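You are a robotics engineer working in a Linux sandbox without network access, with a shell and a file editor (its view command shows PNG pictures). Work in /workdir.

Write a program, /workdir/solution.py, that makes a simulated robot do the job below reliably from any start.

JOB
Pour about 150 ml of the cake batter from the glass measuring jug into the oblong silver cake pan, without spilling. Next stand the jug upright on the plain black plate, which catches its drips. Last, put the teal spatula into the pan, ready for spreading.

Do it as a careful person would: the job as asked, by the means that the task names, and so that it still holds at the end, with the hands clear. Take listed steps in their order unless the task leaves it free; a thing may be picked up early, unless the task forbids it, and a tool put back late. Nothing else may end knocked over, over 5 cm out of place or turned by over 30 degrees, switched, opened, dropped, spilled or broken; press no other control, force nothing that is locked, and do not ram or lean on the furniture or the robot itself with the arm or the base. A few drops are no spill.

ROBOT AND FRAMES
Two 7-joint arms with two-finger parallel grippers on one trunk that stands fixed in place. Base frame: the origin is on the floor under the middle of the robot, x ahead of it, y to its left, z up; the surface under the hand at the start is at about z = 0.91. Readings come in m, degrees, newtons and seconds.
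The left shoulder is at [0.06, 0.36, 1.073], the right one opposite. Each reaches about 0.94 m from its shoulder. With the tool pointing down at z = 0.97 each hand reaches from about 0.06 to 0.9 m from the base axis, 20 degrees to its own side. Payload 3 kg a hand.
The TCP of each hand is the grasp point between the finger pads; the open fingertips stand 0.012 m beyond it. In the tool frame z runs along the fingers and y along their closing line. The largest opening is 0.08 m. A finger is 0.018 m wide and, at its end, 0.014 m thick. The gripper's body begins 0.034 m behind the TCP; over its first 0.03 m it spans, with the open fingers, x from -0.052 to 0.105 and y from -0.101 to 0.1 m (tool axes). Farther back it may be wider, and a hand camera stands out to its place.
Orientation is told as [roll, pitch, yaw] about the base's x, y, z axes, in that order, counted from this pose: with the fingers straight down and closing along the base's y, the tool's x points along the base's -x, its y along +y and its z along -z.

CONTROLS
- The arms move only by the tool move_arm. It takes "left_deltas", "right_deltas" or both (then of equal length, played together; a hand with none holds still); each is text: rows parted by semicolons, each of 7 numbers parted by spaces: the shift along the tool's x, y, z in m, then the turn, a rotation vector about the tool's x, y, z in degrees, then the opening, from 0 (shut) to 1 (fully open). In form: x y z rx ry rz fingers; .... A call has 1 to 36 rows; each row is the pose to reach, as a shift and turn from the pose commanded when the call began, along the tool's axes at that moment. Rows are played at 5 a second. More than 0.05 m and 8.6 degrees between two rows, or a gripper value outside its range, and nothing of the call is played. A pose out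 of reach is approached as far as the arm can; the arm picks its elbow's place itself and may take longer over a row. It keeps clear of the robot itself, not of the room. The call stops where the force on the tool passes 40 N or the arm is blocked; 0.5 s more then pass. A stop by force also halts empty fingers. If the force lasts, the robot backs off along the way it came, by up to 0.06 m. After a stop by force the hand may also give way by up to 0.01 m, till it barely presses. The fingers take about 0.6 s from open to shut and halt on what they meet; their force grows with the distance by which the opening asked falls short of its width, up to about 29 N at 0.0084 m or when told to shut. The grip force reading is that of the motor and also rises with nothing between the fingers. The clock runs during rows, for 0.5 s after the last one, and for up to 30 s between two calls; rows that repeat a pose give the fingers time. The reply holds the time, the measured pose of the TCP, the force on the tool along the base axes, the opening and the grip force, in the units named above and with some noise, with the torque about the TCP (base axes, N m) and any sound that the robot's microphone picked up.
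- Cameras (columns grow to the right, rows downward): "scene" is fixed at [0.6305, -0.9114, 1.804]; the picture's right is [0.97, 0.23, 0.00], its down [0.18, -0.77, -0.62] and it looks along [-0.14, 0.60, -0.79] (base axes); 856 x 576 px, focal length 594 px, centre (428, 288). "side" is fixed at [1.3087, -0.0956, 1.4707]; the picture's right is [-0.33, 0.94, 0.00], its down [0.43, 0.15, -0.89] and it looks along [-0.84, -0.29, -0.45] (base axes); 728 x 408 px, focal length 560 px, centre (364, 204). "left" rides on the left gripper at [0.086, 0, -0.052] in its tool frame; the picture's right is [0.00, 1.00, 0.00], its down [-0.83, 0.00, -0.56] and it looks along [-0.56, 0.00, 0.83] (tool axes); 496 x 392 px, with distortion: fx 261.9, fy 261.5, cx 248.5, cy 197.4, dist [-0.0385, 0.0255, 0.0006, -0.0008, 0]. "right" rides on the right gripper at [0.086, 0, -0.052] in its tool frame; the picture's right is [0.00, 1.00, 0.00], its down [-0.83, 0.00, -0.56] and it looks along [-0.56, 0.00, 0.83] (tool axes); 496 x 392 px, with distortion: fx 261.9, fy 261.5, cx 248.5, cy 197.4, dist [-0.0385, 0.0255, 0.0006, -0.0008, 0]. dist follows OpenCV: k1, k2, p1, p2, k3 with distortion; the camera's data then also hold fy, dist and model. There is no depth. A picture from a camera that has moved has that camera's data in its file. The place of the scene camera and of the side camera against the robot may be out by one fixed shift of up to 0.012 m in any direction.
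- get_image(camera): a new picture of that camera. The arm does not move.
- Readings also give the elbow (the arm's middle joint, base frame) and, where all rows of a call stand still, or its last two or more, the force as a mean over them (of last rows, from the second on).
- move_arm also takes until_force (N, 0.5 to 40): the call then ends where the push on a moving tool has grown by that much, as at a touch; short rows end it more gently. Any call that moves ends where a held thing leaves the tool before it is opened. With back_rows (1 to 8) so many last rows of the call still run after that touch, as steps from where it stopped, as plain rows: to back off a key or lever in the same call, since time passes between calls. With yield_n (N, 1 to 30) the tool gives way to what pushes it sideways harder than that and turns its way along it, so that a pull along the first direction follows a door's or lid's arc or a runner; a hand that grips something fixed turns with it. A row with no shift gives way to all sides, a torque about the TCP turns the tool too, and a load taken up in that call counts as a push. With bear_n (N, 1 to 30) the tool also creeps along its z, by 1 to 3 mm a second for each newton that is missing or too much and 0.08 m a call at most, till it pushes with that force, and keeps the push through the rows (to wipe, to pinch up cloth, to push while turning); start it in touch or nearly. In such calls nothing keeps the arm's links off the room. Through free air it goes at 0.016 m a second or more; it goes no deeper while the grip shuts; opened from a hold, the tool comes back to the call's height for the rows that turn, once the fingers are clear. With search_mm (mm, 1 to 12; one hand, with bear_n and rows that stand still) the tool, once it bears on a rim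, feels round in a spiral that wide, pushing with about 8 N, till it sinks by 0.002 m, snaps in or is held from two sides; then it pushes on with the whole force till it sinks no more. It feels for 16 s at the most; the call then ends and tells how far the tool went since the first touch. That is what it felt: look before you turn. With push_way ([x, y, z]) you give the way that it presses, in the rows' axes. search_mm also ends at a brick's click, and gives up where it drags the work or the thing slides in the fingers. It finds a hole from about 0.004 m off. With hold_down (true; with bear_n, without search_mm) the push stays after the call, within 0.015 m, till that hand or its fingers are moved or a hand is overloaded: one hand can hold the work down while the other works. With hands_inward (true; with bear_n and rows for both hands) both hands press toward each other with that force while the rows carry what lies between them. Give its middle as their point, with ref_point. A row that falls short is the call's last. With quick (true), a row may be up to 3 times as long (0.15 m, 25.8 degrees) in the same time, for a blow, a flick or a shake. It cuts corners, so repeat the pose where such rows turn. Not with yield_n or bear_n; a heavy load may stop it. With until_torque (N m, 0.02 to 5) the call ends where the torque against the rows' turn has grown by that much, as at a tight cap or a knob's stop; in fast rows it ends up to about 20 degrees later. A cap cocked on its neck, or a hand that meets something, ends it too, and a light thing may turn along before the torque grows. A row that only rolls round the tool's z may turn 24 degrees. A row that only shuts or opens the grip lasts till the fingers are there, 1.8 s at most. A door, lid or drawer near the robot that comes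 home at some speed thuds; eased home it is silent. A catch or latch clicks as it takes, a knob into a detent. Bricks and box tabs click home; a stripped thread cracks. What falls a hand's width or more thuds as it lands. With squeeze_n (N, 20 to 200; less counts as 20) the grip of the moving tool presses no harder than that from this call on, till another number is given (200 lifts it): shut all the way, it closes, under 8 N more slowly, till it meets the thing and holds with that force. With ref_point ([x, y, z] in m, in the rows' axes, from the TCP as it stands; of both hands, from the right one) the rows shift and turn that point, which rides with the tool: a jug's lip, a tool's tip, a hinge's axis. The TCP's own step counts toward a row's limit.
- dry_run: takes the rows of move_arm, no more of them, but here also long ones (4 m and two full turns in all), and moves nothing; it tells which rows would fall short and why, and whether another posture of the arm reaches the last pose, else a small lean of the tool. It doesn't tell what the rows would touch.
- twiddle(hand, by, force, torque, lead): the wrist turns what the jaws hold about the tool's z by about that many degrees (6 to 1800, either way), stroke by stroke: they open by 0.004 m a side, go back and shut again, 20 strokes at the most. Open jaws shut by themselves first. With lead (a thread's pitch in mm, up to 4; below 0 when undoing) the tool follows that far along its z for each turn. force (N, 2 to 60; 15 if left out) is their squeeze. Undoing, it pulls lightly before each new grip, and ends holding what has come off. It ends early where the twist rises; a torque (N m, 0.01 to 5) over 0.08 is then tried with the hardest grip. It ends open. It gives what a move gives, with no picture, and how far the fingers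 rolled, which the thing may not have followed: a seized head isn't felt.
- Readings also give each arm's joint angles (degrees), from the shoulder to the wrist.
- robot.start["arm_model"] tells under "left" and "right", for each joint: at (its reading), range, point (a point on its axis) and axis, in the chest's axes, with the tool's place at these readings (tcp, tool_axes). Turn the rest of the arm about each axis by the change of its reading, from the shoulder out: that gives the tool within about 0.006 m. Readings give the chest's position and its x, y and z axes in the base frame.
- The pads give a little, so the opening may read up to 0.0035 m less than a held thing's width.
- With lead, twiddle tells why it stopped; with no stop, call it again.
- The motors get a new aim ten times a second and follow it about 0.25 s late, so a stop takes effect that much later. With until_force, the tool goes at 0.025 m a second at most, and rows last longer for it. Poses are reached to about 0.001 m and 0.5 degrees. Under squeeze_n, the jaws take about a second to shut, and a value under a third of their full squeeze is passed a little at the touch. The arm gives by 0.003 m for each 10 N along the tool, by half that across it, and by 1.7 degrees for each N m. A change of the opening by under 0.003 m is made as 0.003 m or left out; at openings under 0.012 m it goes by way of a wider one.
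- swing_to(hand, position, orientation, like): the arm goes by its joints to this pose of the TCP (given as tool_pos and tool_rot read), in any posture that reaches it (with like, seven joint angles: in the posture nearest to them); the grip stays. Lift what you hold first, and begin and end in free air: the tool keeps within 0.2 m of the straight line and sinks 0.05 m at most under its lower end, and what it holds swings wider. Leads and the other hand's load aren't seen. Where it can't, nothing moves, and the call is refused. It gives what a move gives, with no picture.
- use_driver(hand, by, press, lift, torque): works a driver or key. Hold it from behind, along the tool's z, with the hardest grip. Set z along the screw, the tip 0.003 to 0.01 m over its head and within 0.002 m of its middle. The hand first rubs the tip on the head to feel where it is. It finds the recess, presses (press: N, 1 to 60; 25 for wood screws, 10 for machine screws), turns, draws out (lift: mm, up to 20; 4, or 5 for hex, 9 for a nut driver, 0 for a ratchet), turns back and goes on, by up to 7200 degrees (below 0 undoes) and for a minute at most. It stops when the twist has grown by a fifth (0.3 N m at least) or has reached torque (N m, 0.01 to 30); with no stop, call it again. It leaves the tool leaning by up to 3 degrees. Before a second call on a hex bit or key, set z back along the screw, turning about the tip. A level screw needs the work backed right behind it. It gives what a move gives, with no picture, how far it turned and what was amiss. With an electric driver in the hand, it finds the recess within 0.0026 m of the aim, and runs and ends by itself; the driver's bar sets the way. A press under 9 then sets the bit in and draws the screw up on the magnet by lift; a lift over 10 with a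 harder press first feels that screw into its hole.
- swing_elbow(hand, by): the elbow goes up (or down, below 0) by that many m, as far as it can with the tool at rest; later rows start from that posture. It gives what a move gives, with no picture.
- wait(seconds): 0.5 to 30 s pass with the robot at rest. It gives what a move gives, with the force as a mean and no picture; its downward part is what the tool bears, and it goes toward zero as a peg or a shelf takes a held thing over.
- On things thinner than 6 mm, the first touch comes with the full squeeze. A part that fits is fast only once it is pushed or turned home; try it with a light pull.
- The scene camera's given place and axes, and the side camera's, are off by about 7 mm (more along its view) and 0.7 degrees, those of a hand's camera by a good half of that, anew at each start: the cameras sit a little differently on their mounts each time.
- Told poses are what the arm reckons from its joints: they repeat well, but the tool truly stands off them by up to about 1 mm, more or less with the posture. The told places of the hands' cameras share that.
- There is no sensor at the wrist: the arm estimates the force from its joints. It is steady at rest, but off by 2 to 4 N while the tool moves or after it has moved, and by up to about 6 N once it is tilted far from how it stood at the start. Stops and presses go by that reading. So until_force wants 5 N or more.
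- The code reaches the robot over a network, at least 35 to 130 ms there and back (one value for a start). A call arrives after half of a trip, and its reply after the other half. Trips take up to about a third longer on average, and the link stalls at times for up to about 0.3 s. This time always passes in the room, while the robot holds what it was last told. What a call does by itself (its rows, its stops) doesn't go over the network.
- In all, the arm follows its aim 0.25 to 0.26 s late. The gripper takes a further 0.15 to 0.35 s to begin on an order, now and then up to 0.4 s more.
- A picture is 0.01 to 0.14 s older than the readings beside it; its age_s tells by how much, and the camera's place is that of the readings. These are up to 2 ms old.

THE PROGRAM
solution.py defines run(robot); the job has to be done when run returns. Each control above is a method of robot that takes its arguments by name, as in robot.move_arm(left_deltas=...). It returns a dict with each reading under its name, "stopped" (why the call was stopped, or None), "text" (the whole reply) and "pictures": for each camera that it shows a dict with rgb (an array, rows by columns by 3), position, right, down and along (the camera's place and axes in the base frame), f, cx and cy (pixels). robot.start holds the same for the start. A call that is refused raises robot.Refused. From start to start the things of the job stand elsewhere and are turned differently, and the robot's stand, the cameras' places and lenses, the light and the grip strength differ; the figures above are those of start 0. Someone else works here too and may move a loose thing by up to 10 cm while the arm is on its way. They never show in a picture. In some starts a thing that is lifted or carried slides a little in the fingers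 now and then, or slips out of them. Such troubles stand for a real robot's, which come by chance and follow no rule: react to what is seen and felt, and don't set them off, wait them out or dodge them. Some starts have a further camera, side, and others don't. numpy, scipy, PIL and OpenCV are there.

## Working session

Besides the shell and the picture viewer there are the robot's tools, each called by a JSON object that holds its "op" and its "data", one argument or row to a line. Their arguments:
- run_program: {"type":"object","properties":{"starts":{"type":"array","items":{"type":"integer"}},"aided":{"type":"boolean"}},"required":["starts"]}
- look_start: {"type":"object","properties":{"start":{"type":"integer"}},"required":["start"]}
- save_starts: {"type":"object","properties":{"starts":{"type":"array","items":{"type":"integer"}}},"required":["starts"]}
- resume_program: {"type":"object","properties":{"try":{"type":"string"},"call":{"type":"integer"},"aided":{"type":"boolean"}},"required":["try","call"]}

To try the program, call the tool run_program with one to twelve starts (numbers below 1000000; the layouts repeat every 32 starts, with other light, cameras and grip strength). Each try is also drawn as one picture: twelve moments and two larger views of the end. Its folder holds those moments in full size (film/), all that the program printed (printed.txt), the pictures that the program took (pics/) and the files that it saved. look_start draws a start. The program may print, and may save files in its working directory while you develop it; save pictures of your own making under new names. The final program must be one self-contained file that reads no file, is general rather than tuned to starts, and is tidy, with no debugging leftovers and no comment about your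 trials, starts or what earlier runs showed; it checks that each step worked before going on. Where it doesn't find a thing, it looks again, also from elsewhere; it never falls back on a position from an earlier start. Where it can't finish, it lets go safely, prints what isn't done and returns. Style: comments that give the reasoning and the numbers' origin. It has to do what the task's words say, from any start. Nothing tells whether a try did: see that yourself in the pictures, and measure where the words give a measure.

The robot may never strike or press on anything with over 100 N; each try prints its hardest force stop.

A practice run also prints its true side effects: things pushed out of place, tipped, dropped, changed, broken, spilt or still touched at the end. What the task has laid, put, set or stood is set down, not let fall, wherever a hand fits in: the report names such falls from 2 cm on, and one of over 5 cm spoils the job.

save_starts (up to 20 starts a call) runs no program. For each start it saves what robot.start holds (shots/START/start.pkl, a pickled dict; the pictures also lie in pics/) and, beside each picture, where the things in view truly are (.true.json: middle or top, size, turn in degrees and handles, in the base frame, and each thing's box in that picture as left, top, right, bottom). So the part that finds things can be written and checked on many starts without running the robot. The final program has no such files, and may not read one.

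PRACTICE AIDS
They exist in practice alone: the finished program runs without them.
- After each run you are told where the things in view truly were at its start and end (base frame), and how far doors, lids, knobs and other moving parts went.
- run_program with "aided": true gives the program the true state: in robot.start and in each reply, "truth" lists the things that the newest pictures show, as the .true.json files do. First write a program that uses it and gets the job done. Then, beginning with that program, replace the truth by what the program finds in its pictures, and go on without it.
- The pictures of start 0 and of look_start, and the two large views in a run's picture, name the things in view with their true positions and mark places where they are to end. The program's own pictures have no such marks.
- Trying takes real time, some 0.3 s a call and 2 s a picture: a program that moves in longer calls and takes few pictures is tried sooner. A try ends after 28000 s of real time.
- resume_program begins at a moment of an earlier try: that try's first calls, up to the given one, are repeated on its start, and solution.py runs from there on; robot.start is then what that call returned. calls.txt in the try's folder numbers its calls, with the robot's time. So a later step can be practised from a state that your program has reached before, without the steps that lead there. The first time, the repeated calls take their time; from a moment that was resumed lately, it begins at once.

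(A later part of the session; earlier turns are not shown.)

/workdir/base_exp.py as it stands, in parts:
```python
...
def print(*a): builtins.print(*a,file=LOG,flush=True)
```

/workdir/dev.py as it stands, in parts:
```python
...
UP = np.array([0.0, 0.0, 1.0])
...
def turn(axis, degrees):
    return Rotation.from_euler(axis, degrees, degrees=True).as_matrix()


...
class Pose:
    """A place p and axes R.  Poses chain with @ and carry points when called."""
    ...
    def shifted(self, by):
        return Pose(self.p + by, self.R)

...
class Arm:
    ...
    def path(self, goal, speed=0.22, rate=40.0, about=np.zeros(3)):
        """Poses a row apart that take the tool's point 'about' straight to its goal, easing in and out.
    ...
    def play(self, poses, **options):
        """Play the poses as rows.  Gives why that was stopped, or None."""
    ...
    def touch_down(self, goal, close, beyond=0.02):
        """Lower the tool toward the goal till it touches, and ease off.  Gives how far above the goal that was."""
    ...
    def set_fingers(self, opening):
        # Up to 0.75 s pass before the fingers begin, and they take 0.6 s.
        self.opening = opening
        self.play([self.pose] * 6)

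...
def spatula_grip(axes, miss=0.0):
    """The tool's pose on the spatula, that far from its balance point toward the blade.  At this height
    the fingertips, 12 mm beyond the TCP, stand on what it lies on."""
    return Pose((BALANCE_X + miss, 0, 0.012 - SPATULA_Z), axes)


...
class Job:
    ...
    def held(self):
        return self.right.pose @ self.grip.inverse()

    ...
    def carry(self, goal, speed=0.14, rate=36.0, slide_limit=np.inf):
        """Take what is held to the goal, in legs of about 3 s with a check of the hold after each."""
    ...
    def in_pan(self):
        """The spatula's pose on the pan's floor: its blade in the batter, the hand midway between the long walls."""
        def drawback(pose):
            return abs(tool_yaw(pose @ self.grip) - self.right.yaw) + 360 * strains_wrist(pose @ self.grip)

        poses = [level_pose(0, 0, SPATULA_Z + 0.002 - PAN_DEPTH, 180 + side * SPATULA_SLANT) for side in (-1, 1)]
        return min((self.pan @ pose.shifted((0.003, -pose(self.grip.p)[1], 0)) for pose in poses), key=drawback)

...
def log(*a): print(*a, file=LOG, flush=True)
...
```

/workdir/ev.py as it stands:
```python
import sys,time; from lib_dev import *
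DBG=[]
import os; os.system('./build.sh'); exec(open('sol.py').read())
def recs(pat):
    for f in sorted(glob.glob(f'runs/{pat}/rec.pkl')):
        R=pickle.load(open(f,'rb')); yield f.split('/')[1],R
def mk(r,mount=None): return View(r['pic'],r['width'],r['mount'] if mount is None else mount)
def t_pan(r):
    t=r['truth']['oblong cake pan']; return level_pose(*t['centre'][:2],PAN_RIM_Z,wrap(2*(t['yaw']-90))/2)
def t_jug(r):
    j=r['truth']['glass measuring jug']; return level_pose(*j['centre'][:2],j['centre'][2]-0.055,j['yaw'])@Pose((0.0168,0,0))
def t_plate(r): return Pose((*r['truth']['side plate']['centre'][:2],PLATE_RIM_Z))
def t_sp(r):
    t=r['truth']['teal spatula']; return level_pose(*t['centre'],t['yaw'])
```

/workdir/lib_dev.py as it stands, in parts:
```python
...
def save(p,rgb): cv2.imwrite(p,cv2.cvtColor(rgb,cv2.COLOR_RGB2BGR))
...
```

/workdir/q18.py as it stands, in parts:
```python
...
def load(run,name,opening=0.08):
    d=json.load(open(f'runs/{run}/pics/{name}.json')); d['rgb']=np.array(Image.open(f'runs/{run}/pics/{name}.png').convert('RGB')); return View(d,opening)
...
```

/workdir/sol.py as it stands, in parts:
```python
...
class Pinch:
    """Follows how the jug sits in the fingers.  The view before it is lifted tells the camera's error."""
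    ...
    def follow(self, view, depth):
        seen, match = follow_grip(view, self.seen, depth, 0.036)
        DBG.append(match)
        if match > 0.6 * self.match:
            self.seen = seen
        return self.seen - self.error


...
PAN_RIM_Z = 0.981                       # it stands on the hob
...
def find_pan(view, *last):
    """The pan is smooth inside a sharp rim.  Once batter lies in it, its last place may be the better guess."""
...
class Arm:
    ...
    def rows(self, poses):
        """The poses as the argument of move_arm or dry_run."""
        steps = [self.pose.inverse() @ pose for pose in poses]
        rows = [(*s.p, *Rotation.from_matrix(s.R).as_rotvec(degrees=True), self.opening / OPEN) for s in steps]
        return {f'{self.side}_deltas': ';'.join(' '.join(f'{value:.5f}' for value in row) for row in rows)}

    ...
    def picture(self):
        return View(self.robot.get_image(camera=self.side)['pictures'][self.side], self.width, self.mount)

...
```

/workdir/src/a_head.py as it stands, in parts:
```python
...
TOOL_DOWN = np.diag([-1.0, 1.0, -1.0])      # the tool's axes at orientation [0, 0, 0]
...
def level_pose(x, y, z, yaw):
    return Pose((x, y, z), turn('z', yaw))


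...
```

{"op": "run_program", "data": {
  "starts": [84,85,86,87,88,89,90,92,94,95]
}}

```text
start 84: the program ran to its end; ended at 178 s after 166 calls; force stops 0; side effects: none; picture: runs/046_start84/film.png
truly, at the start (base frame, m): glass measuring jug middle [0.526, -0.34, 0.965], turned -26.0 degrees; oblong cake pan middle [0.615, -0.082, 0.953], turned 93.0 degrees; side plate middle [0.851, -0.41, 0.92], turned 51.0 degrees; teal spatula middle [0.367, -0.345, 0.915], turned 89.0 degrees; hand mixer speed slider middle [0.405, -0.593, 1.065], slid to 0.0 (shut 0.0, open 0.012); beater eject button middle [0.374, -0.595, 1.064], slid to -0.0 (shut 0.0, open 0.004); hand mixer middle [0.37, -0.604, 0.985], turned 94.0 degrees; measuring spoon middle [0.466, -0.679, 0.929], turned -65.0 degrees; stand mixer whisk middle [0.69, -0.797, 1.314], turned to 0.0 degrees (shut 0.0, open 360.0); milk pan middle [0.69, 0.215, 0.973], turned -135.0 degrees; ornate teaspoon middle [0.455, -0.741, 0.931], turned -25.0 degrees; large measuring cup middle [0.573, -0.703, 0.942], turned 60.0 degrees; clear bowl cover middle [0.69, -0.791, 1.142], turned 90.0 degrees
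truly, at the end (base frame, m): glass measuring jug middle [0.836, -0.419, 0.971], turned 30.0 degrees; oblong cake pan middle [0.615, -0.082, 0.953], turned 93.0 degrees; side plate middle [0.851, -0.41, 0.92], turned 51.0 degrees; teal spatula middle [0.619, -0.091, 0.933], turned 160.0 degrees; far left burner knob middle [0.485, 0.419, 0.926], turned to 0.0 degrees (shut 0.0, open 200.0)
truly, parts that move: hand mixer speed slider slides from 0 (shut) to 12 (open) mm: 0 at the start, 0 to 0 on the way, 0 at the end; beater eject button slides from 0 (shut) to 4 (open) mm: -0 at the start, -0 to -0 on the way, -0 at the end; stand mixer whisk turns from 0 (shut) to 360 (open) degrees: 0 at the start, 0 to 0 on the way, 0 at the end; far left burner knob turns from 0 (shut) to 200 (open) degrees: 0 at the start, 0 to 0 on the way, 0 at the end; top peninsula drawer slides from 0 (shut) to 475 (open) mm: 0 at the start, 0 to 0 on the way, 0 at the end; second peninsula drawer slides from 0 (shut) to 475 (open) mm: 0 at the start, 0 to 0 on the way, 0 at the end; oven temperature dial turns from 0 (shut) to 260 (open) degrees: 0 at the start, 0 to 0 on the way, 0 at the end
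Poured 145 ml.
All done.

start 85: the program ran to its end; ended at 188 s after 148 calls; force stops 0; side effects: none; picture: runs/046_start85/film.png
truly, at the start (base frame, m): glass measuring jug middle [0.568, -0.406, 0.965], turned 68.0 degrees; oblong cake pan middle [0.665, -0.082, 0.953], turned 93.0 degrees; side plate middle [0.83, -0.463, 0.92], turned 98.0 degrees; teal spatula middle [0.42, -0.321, 0.915], turned 93.0 degrees; beater eject button middle [0.424, -0.595, 1.064], slid to -0.0 (shut 0.0, open 0.004); hand mixer speed slider middle [0.455, -0.592, 1.065], slid to 0.0 (shut 0.0, open 0.012); hand mixer middle [0.42, -0.604, 0.985], turned 95.0 degrees; measuring spoon middle [0.516, -0.678, 0.929], turned -65.0 degrees; milk pan middle [0.739, 0.215, 0.973], turned -135.0 degrees
truly, at the end (base frame, m): glass measuring jug middle [0.812, -0.472, 0.971], turned 26.0 degrees; oblong cake pan middle [0.665, -0.082, 0.953], turned 93.0 degrees; side plate middle [0.83, -0.463, 0.92], turned 98.0 degrees; teal spatula middle [0.671, -0.091, 0.933], turned 160.0 degrees
truly, parts that move: beater eject button slides from 0 (shut) to 4 (open) mm: -0 at the start, -0 to -0 on the way, -0 at the end; hand mixer speed slider slides from 0 (shut) to 12 (open) mm: 0 at the start, 0 to 0 on the way, 0 at the end; far left burner knob turns from 0 (shut) to 200 (open) degrees: 0 at the start, 0 to 0 on the way, 0 at the end; oven temperature dial turns from 0 (shut) to 260 (open) degrees: 0 at the start, 0 to 0 on the way, 0 at the end; stand mixer whisk turns from 0 (shut) to 360 (open) degrees: 0 at the start, 0 to 0 on the way, 0 at the end; top peninsula drawer slides from 0 (shut) to 475 (open) mm: 0 at the start, 0 to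 0 on the way, 0 at the end; second peninsula drawer slides from 0 (shut) to 475 (open) mm: 0 at the start, 0 to 0 on the way, 0 at the end
Poured 147 ml.
All done.

start 86: the program ran to its end; ended at 179 s after 153 calls; force stops 0; side effects: none; picture: runs/046_start86/film.png
truly, at the start (base frame, m): glass measuring jug middle [0.524, -0.459, 0.965], turned 15.0 degrees; oblong cake pan middle [0.615, -0.182, 0.953], turned 93.0 degrees; side plate middle [0.813, -0.522, 0.92], turned -63.0 degrees; teal spatula middle [0.367, -0.445, 0.915], turned 89.0 degrees; milk pan middle [0.69, 0.115, 0.973], turned -135.0 degrees; beater eject button middle [0.374, -0.695, 1.064], slid to -0.0 (shut 0.0, open 0.004); hand mixer speed slider middle [0.405, -0.693, 1.065], slid to 0.0 (shut 0.0, open 0.012); hand mixer middle [0.37, -0.704, 0.985], turned 94.0 degrees
truly, at the end (base frame, m): glass measuring jug middle [0.8, -0.53, 0.971], turned 22.0 degrees; oblong cake pan middle [0.615, -0.182, 0.953], turned 93.0 degrees; side plate middle [0.813, -0.522, 0.92], turned -63.0 degrees; teal spatula middle [0.619, -0.19, 0.933], turned 161.0 degrees; far left burner knob middle [0.485, 0.319, 0.926], turned to 0.0 degrees (shut 0.0, open 200.0); far right burner knob middle [0.583, 0.319, 0.926], turned to 0.0 degrees (shut 0.0, open 200.0)
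truly, parts that move: beater eject button slides from 0 (shut) to 4 (open) mm: -0 at the start, -0 to -0 on the way, -0 at the end; hand mixer speed slider slides from 0 (shut) to 12 (open) mm: 0 at the start, 0 to 0 on the way, 0 at the end; far left burner knob turns from 0 (shut) to 200 (open) degrees: 0 at the start, 0 to 0 on the way, 0 at the end; far right burner knob turns from 0 (shut) to 200 (open) degrees: 0 at the start, 0 to 0 on the way, 0 at the end; top peninsula drawer slides from 0 (shut) to 475 (open) mm: 0 at the start, 0 to 0 on the way, 0 at the end; stand mixer whisk turns from 0 (shut) to 360 (open) degrees: 0 at the start, 0 to 0 on the way, 0 at the end; second peninsula drawer slides from 0 (shut) to 475 (open) mm: 0 at the start, 0 to 0 on the way, 0 at the end
Poured 150 ml.
All done.

start 87: the program ran to its end; ended at 181 s after 165 calls; force stops 0; side effects: none; picture: runs/046_start87/film.png
truly, at the start (base frame, m): glass measuring jug middle [0.614, -0.447, 0.965], turned 177.0 degrees; oblong cake pan middle [0.715, -0.082, 0.953], turned 93.0 degrees; side plate middle [0.95, -0.411, 0.92], turned -131.0 degrees; teal spatula middle [0.467, -0.345, 0.915], turned 89.0 degrees; beater eject button middle [0.474, -0.595, 1.064], slid to -0.0 (shut 0.0, open 0.004); hand mixer speed slider middle [0.505, -0.593, 1.065], slid to 0.0 (shut 0.0, open 0.012); hand mixer middle [0.47, -0.604, 0.985], turned 94.0 degrees
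truly, at the end (base frame, m): glass measuring jug middle [0.924, -0.399, 0.971], turned -37.0 degrees; oblong cake pan middle [0.715, -0.082, 0.953], turned 93.0 degrees; side plate middle [0.95, -0.411, 0.92], turned -131.0 degrees; teal spatula middle [0.719, -0.091, 0.933], turned 160.0 degrees
truly, parts that move: beater eject button slides from 0 (shut) to 4 (open) mm: -0 at the start, -0 to -0 on the way, -0 at the end; hand mixer speed slider slides from 0 (shut) to 12 (open) mm: 0 at the start, 0 to 0 on the way, 0 at the end; stand mixer whisk turns from 0 (shut) to 360 (open) degrees: 0 at the start, 0 to 0 on the way, 0 at the end; top peninsula drawer slides from 0 (shut) to 475 (open) mm: 0 at the start, 0 to 0 on the way, 0 at the end; oven temperature dial turns from 0 (shut) to 260 (open) degrees: 0 at the start, 0 to 0 on the way, 0 at the end; far right burner knob turns from 0 (shut) to 200 (open) degrees: 0 at the start, 0 to 0 on the way, 0 at the end; far left burner knob turns from 0 (shut) to 200 (open) degrees: 0 at the start, 0 to 0 on the way, 0 at the end; near right burner knob turns from 0 (shut) to 200 (open) degrees: 0 at the start, 0 to 0 on the way, 0 at the end
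Poured 151 ml.
All done.

start 88: the program ran to its end; ended at 186 s after 161 calls; force stops 0; side effects: none; picture: runs/046_start88/film.png
truly, at the start (base frame, m): glass measuring jug middle [0.516, -0.396, 0.965], turned 112.0 degrees; oblong cake pan middle [0.615, -0.132, 0.953], turned 93.0 degrees; side plate middle [0.818, -0.476, 0.92], turned 137.0 degrees; teal spatula middle [0.367, -0.395, 0.915], turned 89.0 degrees; beater eject button middle [0.374, -0.645, 1.064], slid to -0.0 (shut 0.0, open 0.004); hand mixer speed slider middle [0.405, -0.643, 1.065], slid to 0.0 (shut 0.0, open 0.012); hand mixer middle [0.37, -0.654, 0.985], turned 94.0 degrees
truly, at the end (base frame, m): glass measuring jug middle [0.805, -0.482, 0.971], turned 25.0 degrees; oblong cake pan middle [0.615, -0.132, 0.953], turned 93.0 degrees; side plate middle [0.818, -0.476, 0.92], turned 137.0 degrees; teal spatula middle [0.62, -0.14, 0.933], turned 161.0 degrees; far left burner knob middle [0.485, 0.369, 0.926], turned to 0.0 degrees (shut 0.0, open 200.0); far right burner knob middle [0.583, 0.369, 0.926], turned to 0.0 degrees (shut 0.0, open 200.0)
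truly, parts that move: beater eject button slides from 0 (shut) to 4 (open) mm: -0 at the start, -0 to -0 on the way, -0 at the end; hand mixer speed slider slides from 0 (shut) to 12 (open) mm: 0 at the start, 0 to 0 on the way, 0 at the end; far left burner knob turns from 0 (shut) to 200 (open) degrees: 0 at the start, 0 to 0 on the way, 0 at the end; far right burner knob turns from 0 (shut) to 200 (open) degrees: 0 at the start, 0 to 0 on the way, 0 at the end; stand mixer whisk turns from 0 (shut) to 360 (open) degrees: 0 at the start, 0 to 0 on the way, 0 at the end; top peninsula drawer slides from 0 (shut) to 475 (open) mm: 0 at the start, 0 to 0 on the way, 0 at the end; second peninsula drawer slides from 0 (shut) to 475 (open) mm: 0 at the start, 0 to 0 on the way, 0 at the end; oven temperature dial turns from 0 (shut) to 260 (open) degrees: 0 at the start, 0 to 0 on the way, 0 at the end
Poured 151 ml.
All done.

start 89: the program ran to its end; ended at 176 s after 155 calls; force stops 0; side effects: none; picture: runs/046_start89/film.png
truly, at the start (base frame, m): glass measuring jug middle [0.518, -0.458, 0.965], turned 2.0 degrees; oblong cake pan middle [0.615, -0.082, 0.953], turned 93.0 degrees; side plate middle [0.858, -0.439, 0.92], turned -154.0 degrees; teal spatula middle [0.366, -0.307, 0.915], turned 95.0 degrees; beater eject button middle [0.374, -0.595, 1.064], slid to -0.0 (shut 0.0, open 0.004); hand mixer speed slider middle [0.405, -0.593, 1.065], slid to 0.0 (shut 0.0, open 0.012); hand mixer middle [0.37, -0.604, 0.985], turned 94.0 degrees; measuring spoon middle [0.466, -0.679, 0.929], turned -65.0 degrees; ornate teaspoon middle [0.455, -0.741, 0.931], turned -25.0 degrees; steel beater middle [0.455, -0.728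, 0.942], turned 11.0 degrees; large measuring cup middle [0.573, -0.703, 0.942], turned 60.0 degrees; leaf-patterned plate middle [0.536, -0.722, 0.922], turned 100.0 degrees; small measuring cup middle [0.287, -0.746, 0.931], turned 68.0 degrees
truly, at the end (base frame, m): glass measuring jug middle [0.846, -0.446, 0.971], turned 28.0 degrees; oblong cake pan middle [0.615, -0.082, 0.953], turned 93.0 degrees; side plate middle [0.858, -0.439, 0.92], turned -154.0 degrees; teal spatula middle [0.618, -0.09, 0.933], turned 161.0 degrees; far left burner knob middle [0.485, 0.419, 0.926], turned to 0.0 degrees (shut 0.0, open 200.0)
truly, parts that move: beater eject button slides from 0 (shut) to 4 (open) mm: -0 at the start, -0 to -0 on the way, -0 at the end; hand mixer speed slider slides from 0 (shut) to 12 (open) mm: 0 at the start, 0 to 0 on the way, 0 at the end; far left burner knob turns from 0 (shut) to 200 (open) degrees: 0 at the start, 0 to 0 on the way, 0 at the end; stand mixer whisk turns from 0 (shut) to 360 (open) degrees: 0 at the start, 0 to 0 on the way, 0 at the end; second peninsula drawer slides from 0 (shut) to 475 (open) mm: 0 at the start, 0 to 0 on the way, 0 at the end; oven temperature dial turns from 0 (shut) to 260 (open) degrees: 0 at the start, 0 to 0 on the way, 0 at the end; top peninsula drawer slides from 0 (shut) to 475 (open) mm: 0 at the start, 0 to 0 on the way, 0 at the end
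Poured 151 ml.
All done.

start 90: the program ran to its end; ended at 168 s after 161 calls; force stops 0; side effects: none; picture: runs/046_start90/film.png
truly, at the start (base frame, m): glass measuring jug middle [0.572, -0.498, 0.965], turned 138.0 degrees; oblong cake pan middle [0.665, -0.182, 0.953], turned 93.0 degrees; side plate middle [0.812, -0.51, 0.92], turned 174.0 degrees; teal spatula middle [0.417, -0.444, 0.915], turned 89.0 degrees; hand mixer speed slider middle [0.455, -0.692, 1.065], slid to 0.0 (shut 0.0, open 0.012); beater eject button middle [0.424, -0.695, 1.064], slid to -0.0 (shut 0.0, open 0.004); hand mixer middle [0.42, -0.704, 0.985], turned 95.0 degrees
truly, at the end (base frame, m): glass measuring jug middle [0.803, -0.498, 0.971], turned -45.0 degrees; oblong cake pan middle [0.665, -0.182, 0.953], turned 93.0 degrees; side plate middle [0.812, -0.51, 0.92], turned 174.0 degrees; teal spatula middle [0.669, -0.191, 0.933], turned 161.0 degrees; far left burner knob middle [0.535, 0.319, 0.926], turned to 0.0 degrees (shut 0.0, open 200.0)
truly, parts that move: hand mixer speed slider slides from 0 (shut) to 12 (open) mm: 0 at the start, 0 to 0 on the way, 0 at the end; beater eject button slides from 0 (shut) to 4 (open) mm: -0 at the start, -0 to -0 on the way, -0 at the end; far left burner knob turns from 0 (shut) to 200 (open) degrees: 0 at the start, 0 to 0 on the way, 0 at the end; top peninsula drawer slides from 0 (shut) to 475 (open) mm: 0 at the start, 0 to 0 on the way, 0 at the end; second peninsula drawer slides from 0 (shut) to 475 (open) mm: 0 at the start, 0 to 0 on the way, 0 at the end; oven temperature dial turns from 0 (shut) to 260 (open) degrees: 0 at the start, 0 to 0 on the way, 0 at the end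; far right burner knob turns from 0 (shut) to 200 (open) degrees: 0 at the start, 0 to 0 on the way, 0 at the end; near right burner knob turns from 0 (shut) to 200 (open) degrees: 0 at the start, 0 to 0 on the way, 0 at the end
Poured 153 ml.
All done.

start 92: the program ran to its end; ended at 260 s after 221 calls; force stops 1, the hardest at 40 N; side effects: none; picture: runs/046_start92/film.png
truly, at the start (base frame, m): glass measuring jug middle [0.553, -0.423, 0.965], turned 15.0 degrees; oblong cake pan middle [0.615, -0.132, 0.953], turned 93.0 degrees; side plate middle [0.823, -0.493, 0.92], turned 173.0 degrees; teal spatula middle [0.367, -0.394, 0.915], turned 89.0 degrees; hand mixer speed slider middle [0.405, -0.642, 1.065], slid to 0.0 (shut 0.0, open 0.012); beater eject button middle [0.374, -0.645, 1.064], slid to -0.0 (shut 0.0, open 0.004); hand mixer middle [0.37, -0.654, 0.985], turned 95.0 degrees; stand mixer whisk middle [0.69, -0.847, 1.314], turned to 0.0 degrees (shut 0.0, open 360.0); measuring spoon middle [0.466, -0.728, 0.929], turned -65.0 degrees
truly, at the end (base frame, m): glass measuring jug middle [0.808, -0.503, 0.971], turned 24.0 degrees; oblong cake pan middle [0.615, -0.132, 0.953], turned 93.0 degrees; side plate middle [0.823, -0.493, 0.92], turned 173.0 degrees; teal spatula middle [0.614, -0.12, 0.933], turned 179.0 degrees; far left burner knob middle [0.485, 0.369, 0.926], turned to 0.0 degrees (shut 0.0, open 200.0); far right burner knob middle [0.583, 0.369, 0.926], turned to 0.0 degrees (shut 0.0, open 200.0)
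truly, parts that move: hand mixer speed slider slides from 0 (shut) to 12 (open) mm: 0 at the start, 0 to 0 on the way, 0 at the end; beater eject button slides from 0 (shut) to 4 (open) mm: -0 at the start, -0 to -0 on the way, -0 at the end; stand mixer whisk turns from 0 (shut) to 360 (open) degrees: 0 at the start, 0 to 0 on the way, 0 at the end; far left burner knob turns from 0 (shut) to 200 (open) degrees: 0 at the start, 0 to 0 on the way, 0 at the end; far right burner knob turns from 0 (shut) to 200 (open) degrees: 0 at the start, 0 to 0 on the way, 0 at the end; top peninsula drawer slides from 0 (shut) to 475 (open) mm: 0 at the start, 0 to 0 on the way, 0 at the end; second peninsula drawer slides from 0 (shut) to 475 (open) mm: 0 at the start, 0 to 0 on the way, 0 at the end
Trouble: the jug did not get there (stopped in row 5 (right hand): the force on the tool passed its limit at 40 N (the readings are from after the stop); the commanded pose is now the measured one).
Poured 149 ml.
All done.

start 94: the program ran to its end; ended at 182 s after 155 calls; force stops 0; side effects: none; picture: runs/046_start94/film.png
truly, at the start (base frame, m): glass measuring jug middle [0.593, -0.481, 0.965], turned 71.0 degrees; oblong cake pan middle [0.665, -0.182, 0.953], turned 93.0 degrees; side plate middle [0.816, -0.491, 0.92], turned -174.0 degrees; teal spatula middle [0.417, -0.444, 0.915], turned 89.0 degrees; hand mixer speed slider middle [0.455, -0.692, 1.065], slid to 0.0 (shut 0.0, open 0.012); beater eject button middle [0.424, -0.695, 1.064], slid to -0.0 (shut 0.0, open 0.004); hand mixer middle [0.42, -0.704, 0.985], turned 95.0 degrees
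truly, at the end (base frame, m): glass measuring jug middle [0.8, -0.498, 0.971], turned 25.0 degrees; oblong cake pan middle [0.665, -0.182, 0.953], turned 93.0 degrees; side plate middle [0.816, -0.491, 0.92], turned -174.0 degrees; teal spatula middle [0.669, -0.191, 0.933], turned 160.0 degrees
truly, parts that move: hand mixer speed slider slides from 0 (shut) to 12 (open) mm: 0 at the start, 0 to 0 on the way, 0 at the end; beater eject button slides from 0 (shut) to 4 (open) mm: -0 at the start, -0 to -0 on the way, -0 at the end; far left burner knob turns from 0 (shut) to 200 (open) degrees: 0 at the start, 0 to 0 on the way, 0 at the end; top peninsula drawer slides from 0 (shut) to 475 (open) mm: 0 at the start, 0 to 0 on the way, 0 at the end; second peninsula drawer slides from 0 (shut) to 475 (open) mm: 0 at the start, 0 to 0 on the way, 0 at the end; stand mixer whisk turns from 0 (shut) to 360 (open) degrees: 0 at the start, 0 to 0 on the way, 0 at the end
Poured 152 ml.
All done.

start 95: the program ran to its end; ended at 172 s after 169 calls; force stops 0; side effects: none; picture: runs/046_start95/film.png
truly, at the start (base frame, m): glass measuring jug middle [0.654, -0.416, 0.965], turned -165.0 degrees; oblong cake pan middle [0.715, -0.082, 0.953], turned 93.0 degrees; side plate middle [0.947, -0.35, 0.92], turned -85.0 degrees; teal spatula middle [0.467, -0.344, 0.915], turned 89.0 degrees; beater eject button middle [0.474, -0.595, 1.064], slid to -0.0 (shut 0.0, open 0.004); hand mixer speed slider middle [0.505, -0.592, 1.065], slid to 0.0 (shut 0.0, open 0.012); hand mixer middle [0.47, -0.604, 0.985], turned 95.0 degrees; measuring spoon middle [0.566, -0.678, 0.929], turned -65.0 degrees; ornate teaspoon middle [0.555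, -0.741, 0.931], turned -25.0 degrees; small measuring cup middle [0.388, -0.746, 0.931], turned 68.0 degrees; steel beater middle [0.555, -0.728, 0.942], turned 11.0 degrees; hand mixer cord middle [0.523, -0.783, 0.929]
truly, at the end (base frame, m): glass measuring jug middle [0.922, -0.339, 0.971], turned -33.0 degrees; oblong cake pan middle [0.715, -0.082, 0.953], turned 93.0 degrees; side plate middle [0.947, -0.35, 0.92], turned -85.0 degrees; teal spatula middle [0.717, -0.089, 0.933], turned 160.0 degrees
truly, parts that move: beater eject button slides from 0 (shut) to 4 (open) mm: -0 at the start, -0 to -0 on the way, -0 at the end; hand mixer speed slider slides from 0 (shut) to 12 (open) mm: 0 at the start, 0 to 0 on the way, 0 at the end; stand mixer whisk turns from 0 (shut) to 360 (open) degrees: 0 at the start, 0 to 0 on the way, 0 at the end; top peninsula drawer slides from 0 (shut) to 475 (open) mm: 0 at the start, 0 to 0 on the way, 0 at the end; second peninsula drawer slides from 0 (shut) to 475 (open) mm: 0 at the start, 0 to 0 on the way, 0 at the end; oven temperature dial turns from 0 (shut) to 260 (open) degrees: 0 at the start, 0 to 0 on the way, 0 at the end; far right burner knob turns from 0 (shut) to 200 (open) degrees: 0 at the start, 0 to 0 on the way, 0 at the end; far left burner knob turns from 0 (shut) to 200 (open) degrees: 0 at the start, 0 to 0 on the way, 0 at the end
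Poured 149 ml.
All done.
```

```bash
cd /workdir; grep -v dry_run runs/046_start92/calls.txt | tr '\n' ';' | sed 's/move_arm/m/g; s/get_image/i/g'; echo; ls runs/046_start92/pics | grep png | tr '\n' ' '; python3 - <<'EOF'
from PIL import Image
import glob
fs=sorted(glob.glob('runs/046_start*/film.png'))
im=Image.new('RGB',(1600,1200))
for k,f in enumerate(fs):
    a=Image.open(f).crop((150,640,560,950)).resize((400,300)); im.paste(a,((k%4)*400,(k//4)*300))
im.crop((0,0,1600,900)).save('/tmp/ends.png')
EOF
```

```text
1 2.4 s m;3 5.0 s m;4 5.1 s i;6 7.8 s m;7 7.9 s i;9 9.1 s m;10 9.2 s i;12 12.3 s m;13 12.4 s i;15 15.3 s m;16 15.4 s i;18 18.1 s m;19 18.2 s i;21 21.1 s m;22 21.2 s i;23 30.0 s m;24 30.8 s m;25 30.9 s i;26 35.0 s m;27 37.4 s m;28 37.5 s i;29 40.2 s m;30 40.2 s i;31 43.9 s m;32 44.0 s i;33 46.7 s m;34 48.8 s m;35 48.9 s i;36 52.3 s m;37 52.4 s i;38 55.8 s m;39 55.9 s i;40 60.6 s m;41 61.4 s m;42 63.6 s m;43 65.2 s m;44 66.8 s m;45 67.5 s m;50 71.0 s m;51 71.1 s i;54 75.1 s m;55 75.2 s i;60 79.2 s m;61 79.3 s i;66 80.8 s m;67 80.9 s i;70 83.9 s m;71 84.0 s i;73 87.6 s m;74 87.7 s i;76 90.6 s m;77 90.7 s i;79 93.4 s m;80 93.5 s i;82 96.4 s m;83 96.5 s i;84 105.2 s m;85 106.0 s m;86 106.1 s i;87 110.4 s m;88 112.8 s m;89 112.9 s i;90 115.2 s m;91 115.3 s i;92 119.3 s m;93 119.4 s i;94 126.7 s m;95 126.8 s i;96 131.5 s m;99 134.2 s m;100 134.3 s i;101 137.9 s m;102 138.0 s i;103 139.0 s m;104 139.1 s i;105 140.0 s m;106 140.1 s i;107 141.0 s m;108 141.1 s i;109 142.2 s m;110 142.3 s i;111 143.2 s m;112 143.3 s i;113 144.2 s m;114 144.3 s i;115 145.4 s m;116 145.5 s i;117 146.3 s m;118 146.4 s i;119 147.3 s m;120 147.4 s i;121 148.2 s m;122 148.3 s i;123 149.2 s m;124 149.3 s i;125 150.2 s m;126 150.2 s i;127 151.1 s m;128 151.2 s i;129 152.1 s m;130 152.2 s i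;131 153.1 s m;132 153.2 s i;133 154.0 s m;134 154.1 s i;135 155.0 s m;136 155.1 s i;137 155.9 s m;138 156.0 s i;139 156.9 s m;140 157.0 s i;141 157.9 s m;142 158.0 s i;143 158.9 s m;144 159.0 s i;145 160.1 s m;146 160.2 s i;147 161.0 s m;148 161.1 s i;149 162.0 s m;150 162.1 s i;151 162.9 s m;152 163.0 s i;153 163.9 s m;154 164.2 s i;155 166.2 s m;156 167.7 s wait;157 167.8 s i;158 170.2 s m;159 172.8 s m;160 172.9 s i;161 178.6 s m;162 178.7 s i;163 183.5 s m;164 183.6 s i;165 185.4 s i;167 187.4 s m;168 187.5 s i;169 189.7 s i;170 193.6 s m;171 194.4 s m;172 196.6 s m;173 198.3 s m;174 199.5 s m;179 203.1 s m;180 203.2 s i;182 206.7 s m;183 206.8 s i;188 212.8 s m;189 212.9 s i;192 217.2 s m;193 217.3 s i;195 221.4 s m;196 221.5 s i;198 223.2 s m;199 223.3 s i;200 226.4 s m;201 227.6 s m;202 227.7 s i;203 229.1 s m;204 231.5 s m;205 232.3 s m;206 234.5 s m;208 237.2 s m;209 239.0 s m;210 243.2 s m;211 243.2 s i;212 246.5 s m;213 249.7 s m;214 250.5 s m;215 252.7 s m;216 254.3 s m;217 256.7 s m;218 257.9 s m;220 259.9 s m;221 260.0 s i;
000_left.png 000_right.png 000_scene.png 000_side.png 005_right.png 008_right.png 011_right.png 015_right.png 018_right.png 022_right.png 025_right.png 029_right.png 033_right.png 035_right.png 038_right.png 041_right.png 044_right.png 046_right.png 060_right.png 065_right.png 072_right.png 078_right.png 082_right.png 086_right.png 090_right.png 093_right.png 097_right.png 101_right.png 105_right.png 107_right.png 110_right.png 113_right.png 119_left.png 121_left.png 123_left.png 125_left.png 127_left.png 130_left.png 132_left.png 134_left.png 136_left.png 138_left.png 140_left.png 142_left.png 144_left.png 147_left.png 149_left.png 151_left.png 153_left.png 155_left.png 157_left.png 159_left.png 161_left.png 163_left.png 166_left.png 168_left.png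 170_left.png 172_left.png 174_left.png 176_left.png 180_left.png 183_right.png 186_right.png 188_right.png 189_right.png 192_right.png 193_right.png 206_right.png 209_right.png 216_right.png 220_right.png 223_right.png 226_right.png 230_right.png 240_left.png 251_right.png 
```

View /workdir/runs/046_start92/film.png

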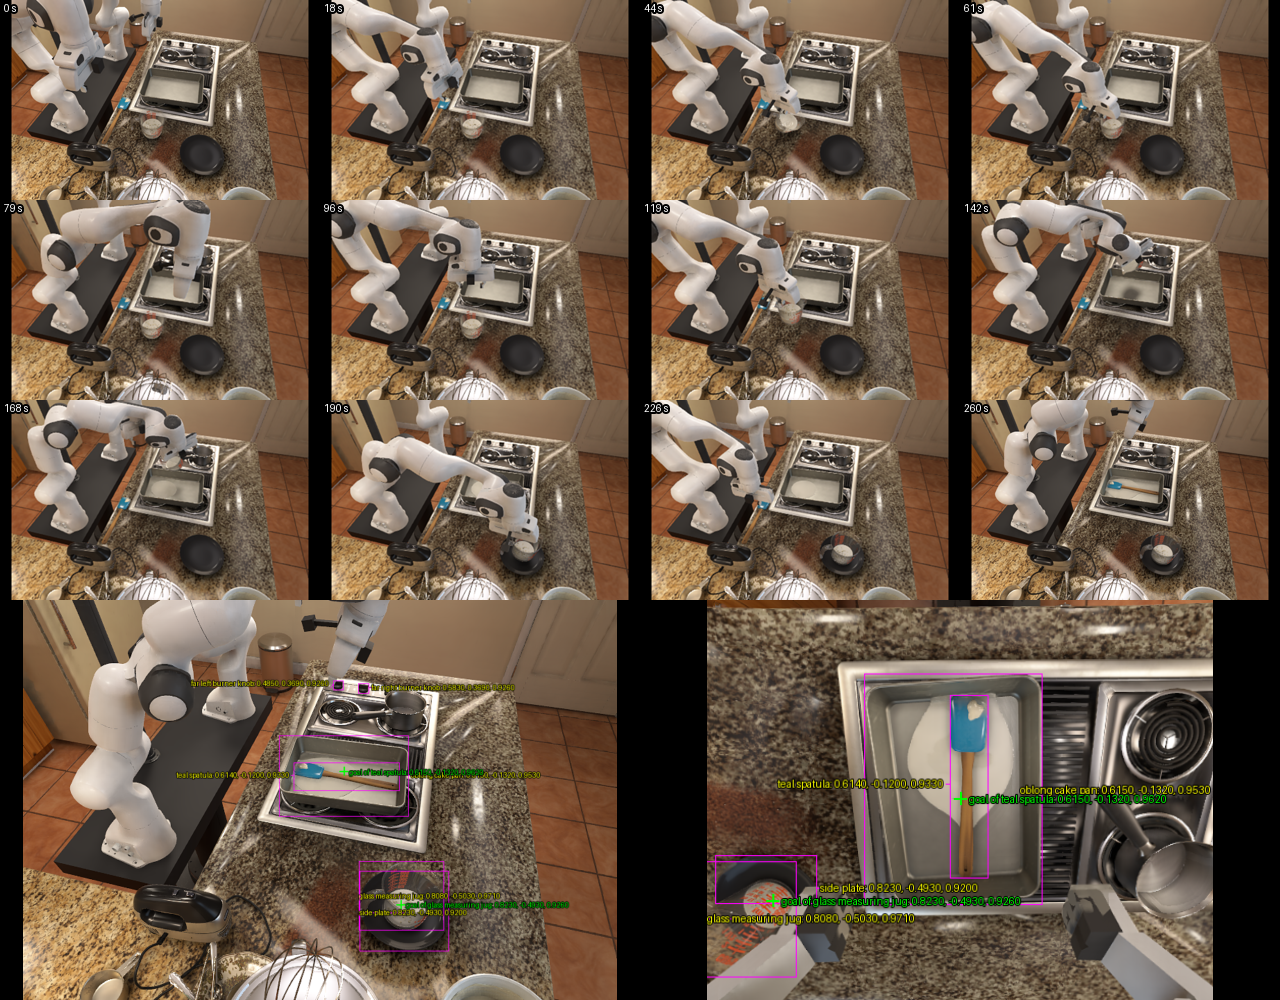

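View /tmp/ends.png

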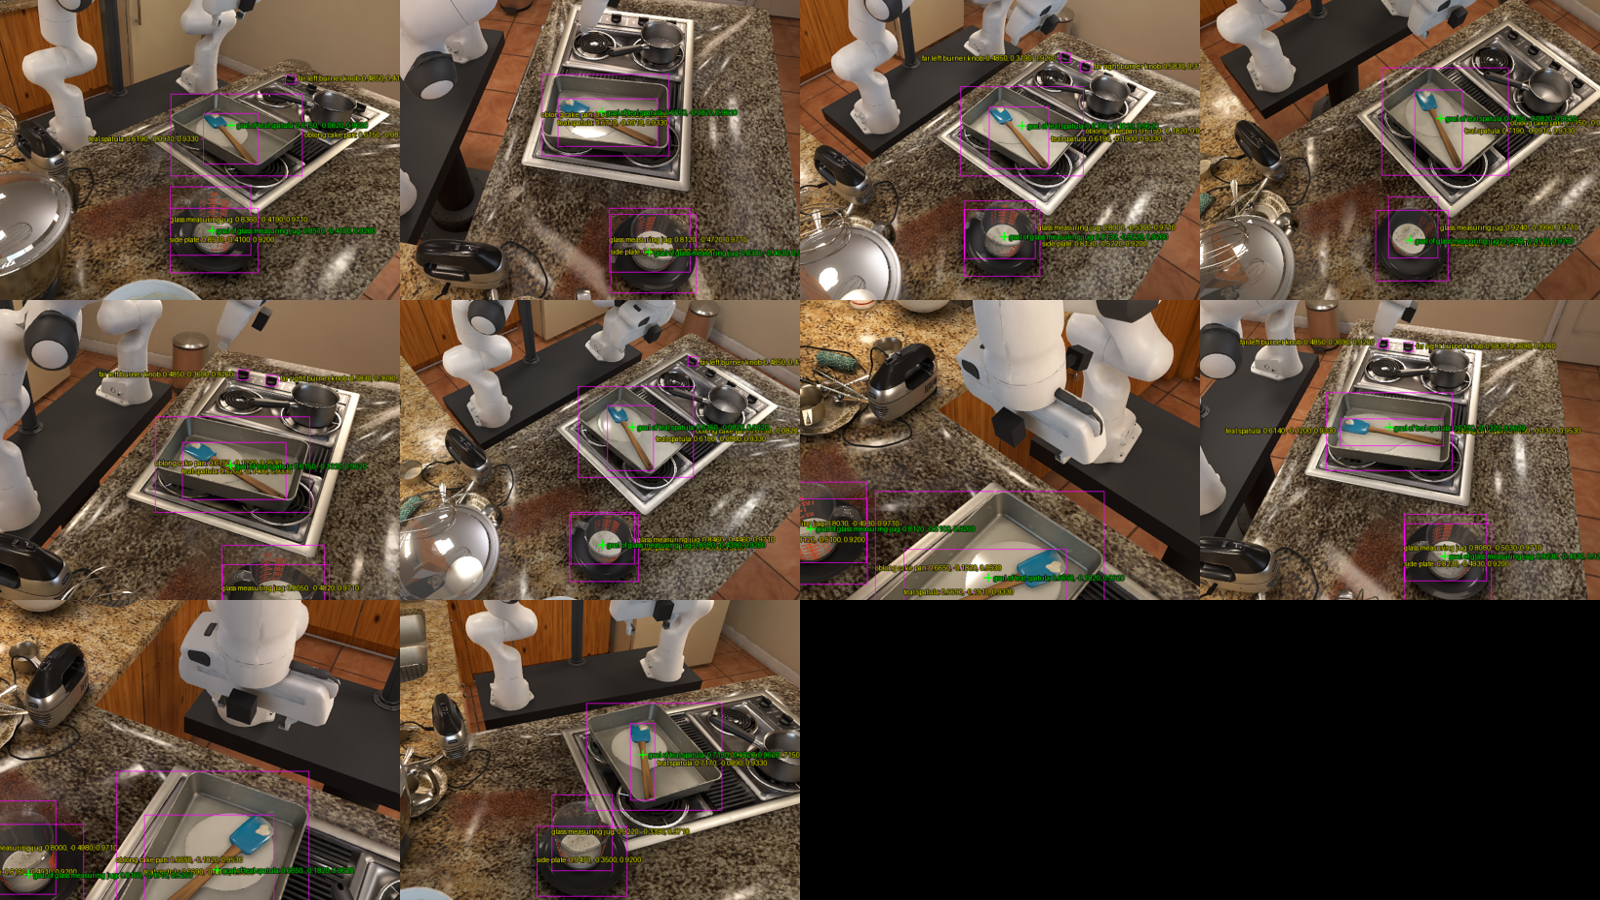

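```bash
cd /workdir; cat > q31.py <<'EOF'
from q18 import *
np.set_printoptions(suppress=True)
run='046_start92'; n=['025','029','033','035','038','041','044','046']
im=Image.new('RGB',(1984,784))
for k,a in enumerate(n):
    im.paste(Image.open(f'runs/{run}/pics/{a}_right.png'),((k%4)*496,(k//4)*392)); v=load(run,a+'_right',0.004)
    print(a,v.tool.p.round(4),Rotation.from_matrix(v.tool.R@TOOL_DOWN).as_euler('xyz',degrees=True).round(1))
im.resize((1600,632)).save('/tmp/m.png')
P=Pinch(load(run,'033_right',0.004),-34,0.04); print(P.seen.round(4),P.match)
for a in n[3:]:
    s=P.follow(load(run,a+'_right',0.004),0.04); print(a,s.round(4),round(DBG[-1],2))
EOF
python3 q31.py; ls runs/046_start92/film
```

```text
025 [ 0.545  -0.3338  1.1436] [ -0.   -4.7 -75.1]
029 [ 0.5099 -0.3979  1.0574] [-7.2  0.1 70. ]
033 [ 0.5189 -0.4007  0.9886] [-7.4 -0.2 70.7]
035 [ 0.5187 -0.4007  1.0028] [-6.  -0.1 70.1]
038 [ 0.5188 -0.3996  1.0377] [-7.3 -0.2 70.1]
041 [ 0.5185 -0.3998  1.0353] [-6.   0.  70.1]
044 [ 0.5171 -0.4006  1.0499] [-7.3 -0.2 70.1]
046 [ 0.5173 -0.4     1.016 ] [-7.6  0.3 70.6]
[-32.6141  -0.0028  -1.2518   0.    ] 0.8189521706017233
035 [-34.2665   0.001   -0.1243   0.    ] 0.75
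038 [-34.2665   0.001   -0.1243   0.    ] 0.07
041 [-33.848    0.0121   0.2994   0.    ] 0.57
044 [-34.1034   0.0124   0.2956   0.    ] 0.68
046 [-34.0115   0.0124   0.429    0.    ] 0.63
00_0s.png
01_18s.png
02_44s.png
03_61s.png
04_79s.png
05_96s.png
06_119s.png
07_142s.png
08_168s.png
09_190s.png
10_226s.png
11_260s.png
```

View /tmp/m.png

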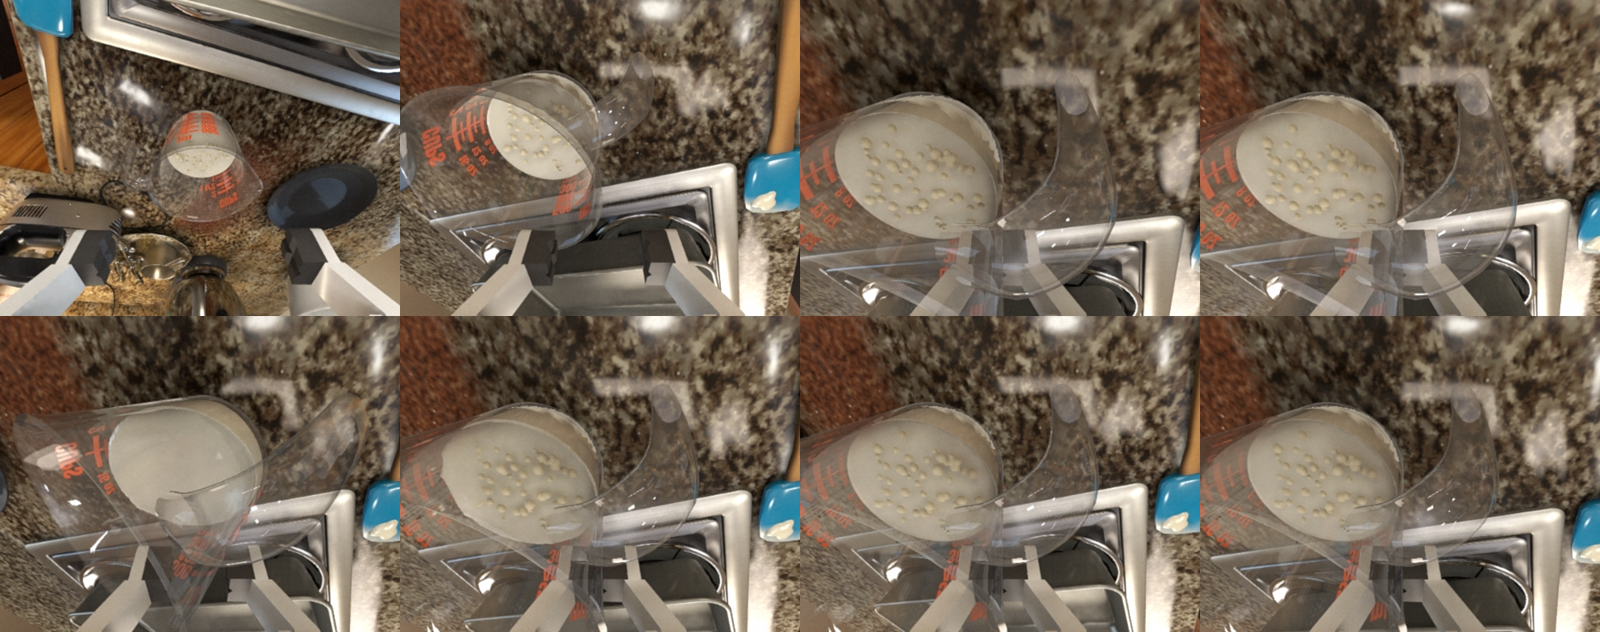

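```bash
cd /workdir; cat > q32.py <<'EOF'
from q18 import *
np.set_printoptions(suppress=True)
run='046_start92'; n=['226_right','230_right','240_left','251_right']
im=Image.new('RGB',(1488,1176))
for k,a in enumerate(n):
    im.paste(Image.open(f'runs/{run}/pics/{a}.png').resize((744,588)),((k%2)*744,(k//2)*588)); v=load(run,a,0.03)
    print(a,v.tool.p.round(4),Rotation.from_matrix(v.tool.R@TOOL_DOWN).as_euler('xyz',degrees=True).round(1))
im.save('/tmp/m.png')
for a in ('216_right','251_right'):
    p=find_pan(load(run,a),level_pose(0.615,-0.132,PAN_RIM_Z,3)); print(a,p and (p.p,p.yaw))
EOF
python3 q32.py
```

```text
226_right [ 0.3106 -0.3815  1.1221] [ -0.1  27.9 -92.1]
230_right [ 0.368  -0.3678  0.9726] [  0.1   0.1 -92. ]
240_left [0.4825 0.026  1.2895] [ -0.1  -6.1 -50.1]
251_right [ 0.5785 -0.1318  1.2912] [-0.1 19.6 -0.5]
216_right None
251_right (array([ 0.61534459, -0.13310916,  0.98318353]), np.float64(3.3810388264589624))
```

View /tmp/m.png

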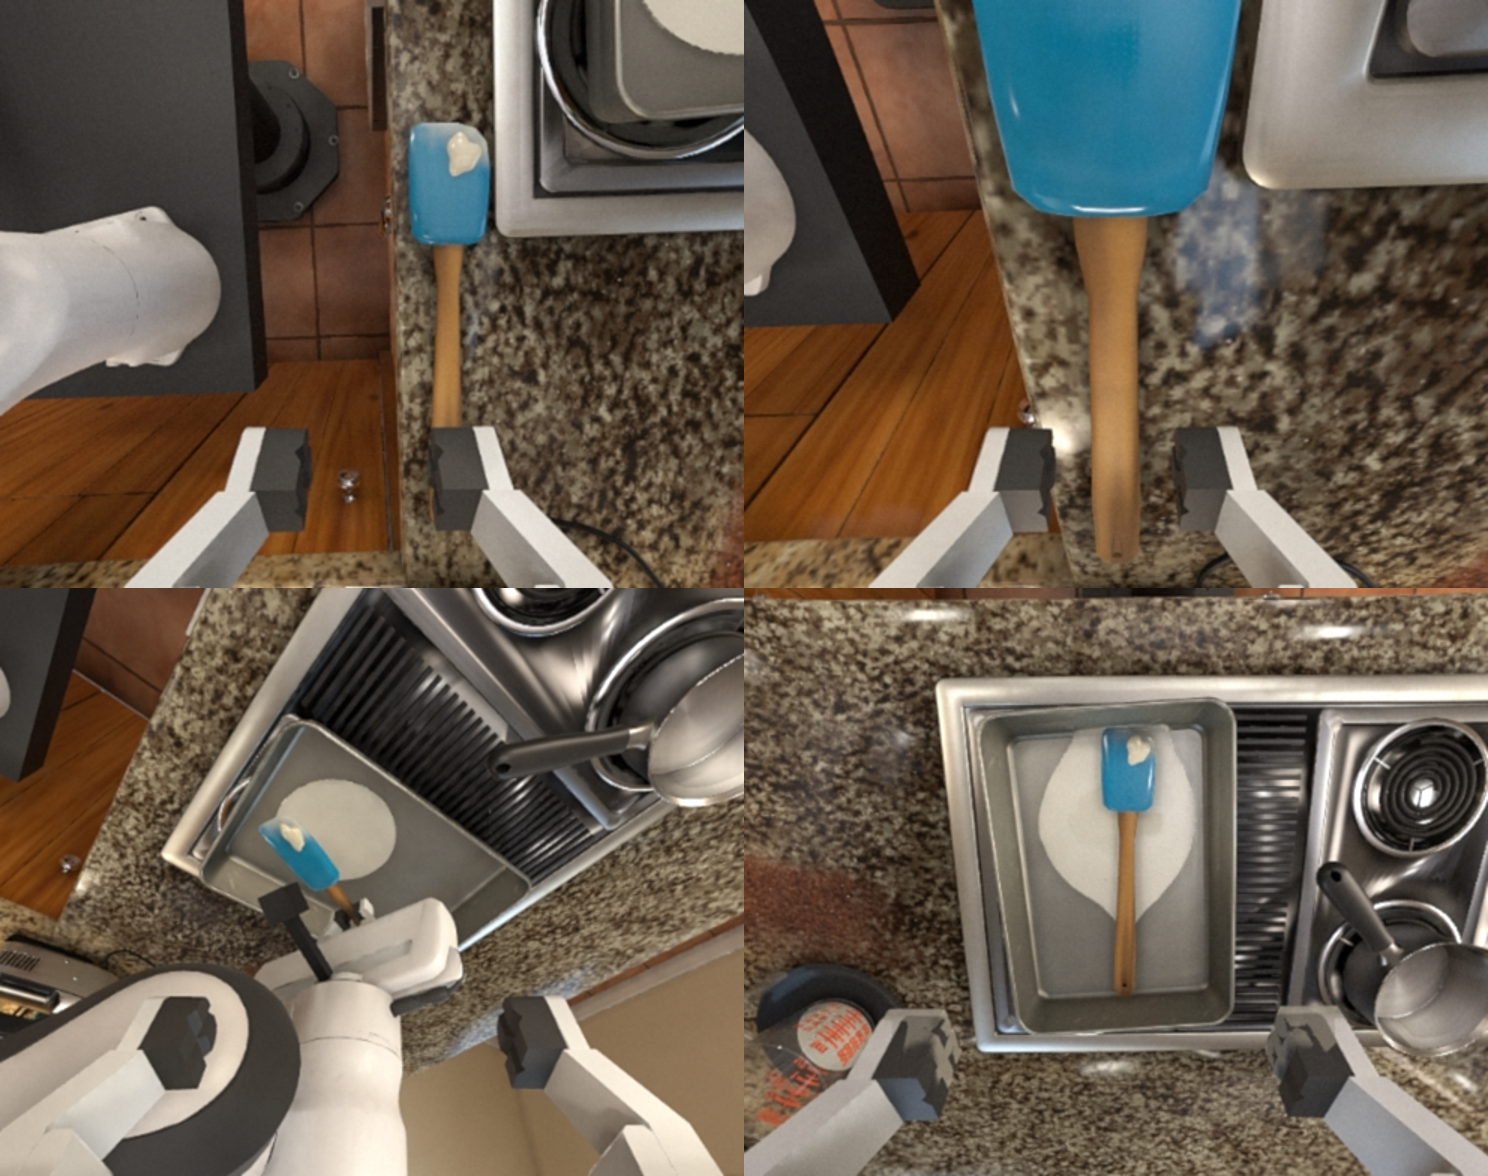

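```bash
cd /workdir; cat > dev_lay.py <<'EOF'

def _run(robot):
    job = Job(robot); a = job.right
    job.pan = level_pose(0.615, -0.132, PAN_RIM_Z, 3); job.load = 'spatula'; a.opening = 0.0
    job.grip = spatula_grip(turn('z', 180) @ TOOL_DOWN)
    def show(tag):
        t = {t['name']: t for t in robot.get_image(camera='left')['truth']}.get('teal spatula')
        log(tag, a.reply['time'], 'held', job.held.p.round(4), round(job.held.yaw, 1), 'w', a.width, a.reply['right_wrist_force'], t)
    show('start')
    goal = job.in_pan(); log('goal', goal.p, goal.yaw)
    goal = level_pose(*job.held.p[:2], goal.p[2], job.held.yaw)
    job.carry(goal.shifted(0.025 * UP), speed=0.1); show('low')
    a.touch_down(goal @ job.grip, 0.004); show('touched')
    a.set_fingers(0.03); show('open')
    a.play(a.path(a.pose @ Pose((0, 0, -0.06)), speed=0.08)); show('out')
    robot.wait(seconds=3); show('later')
EOF
cat dev.py dev_lay.py > solution.py
```

```text
(no output)
```

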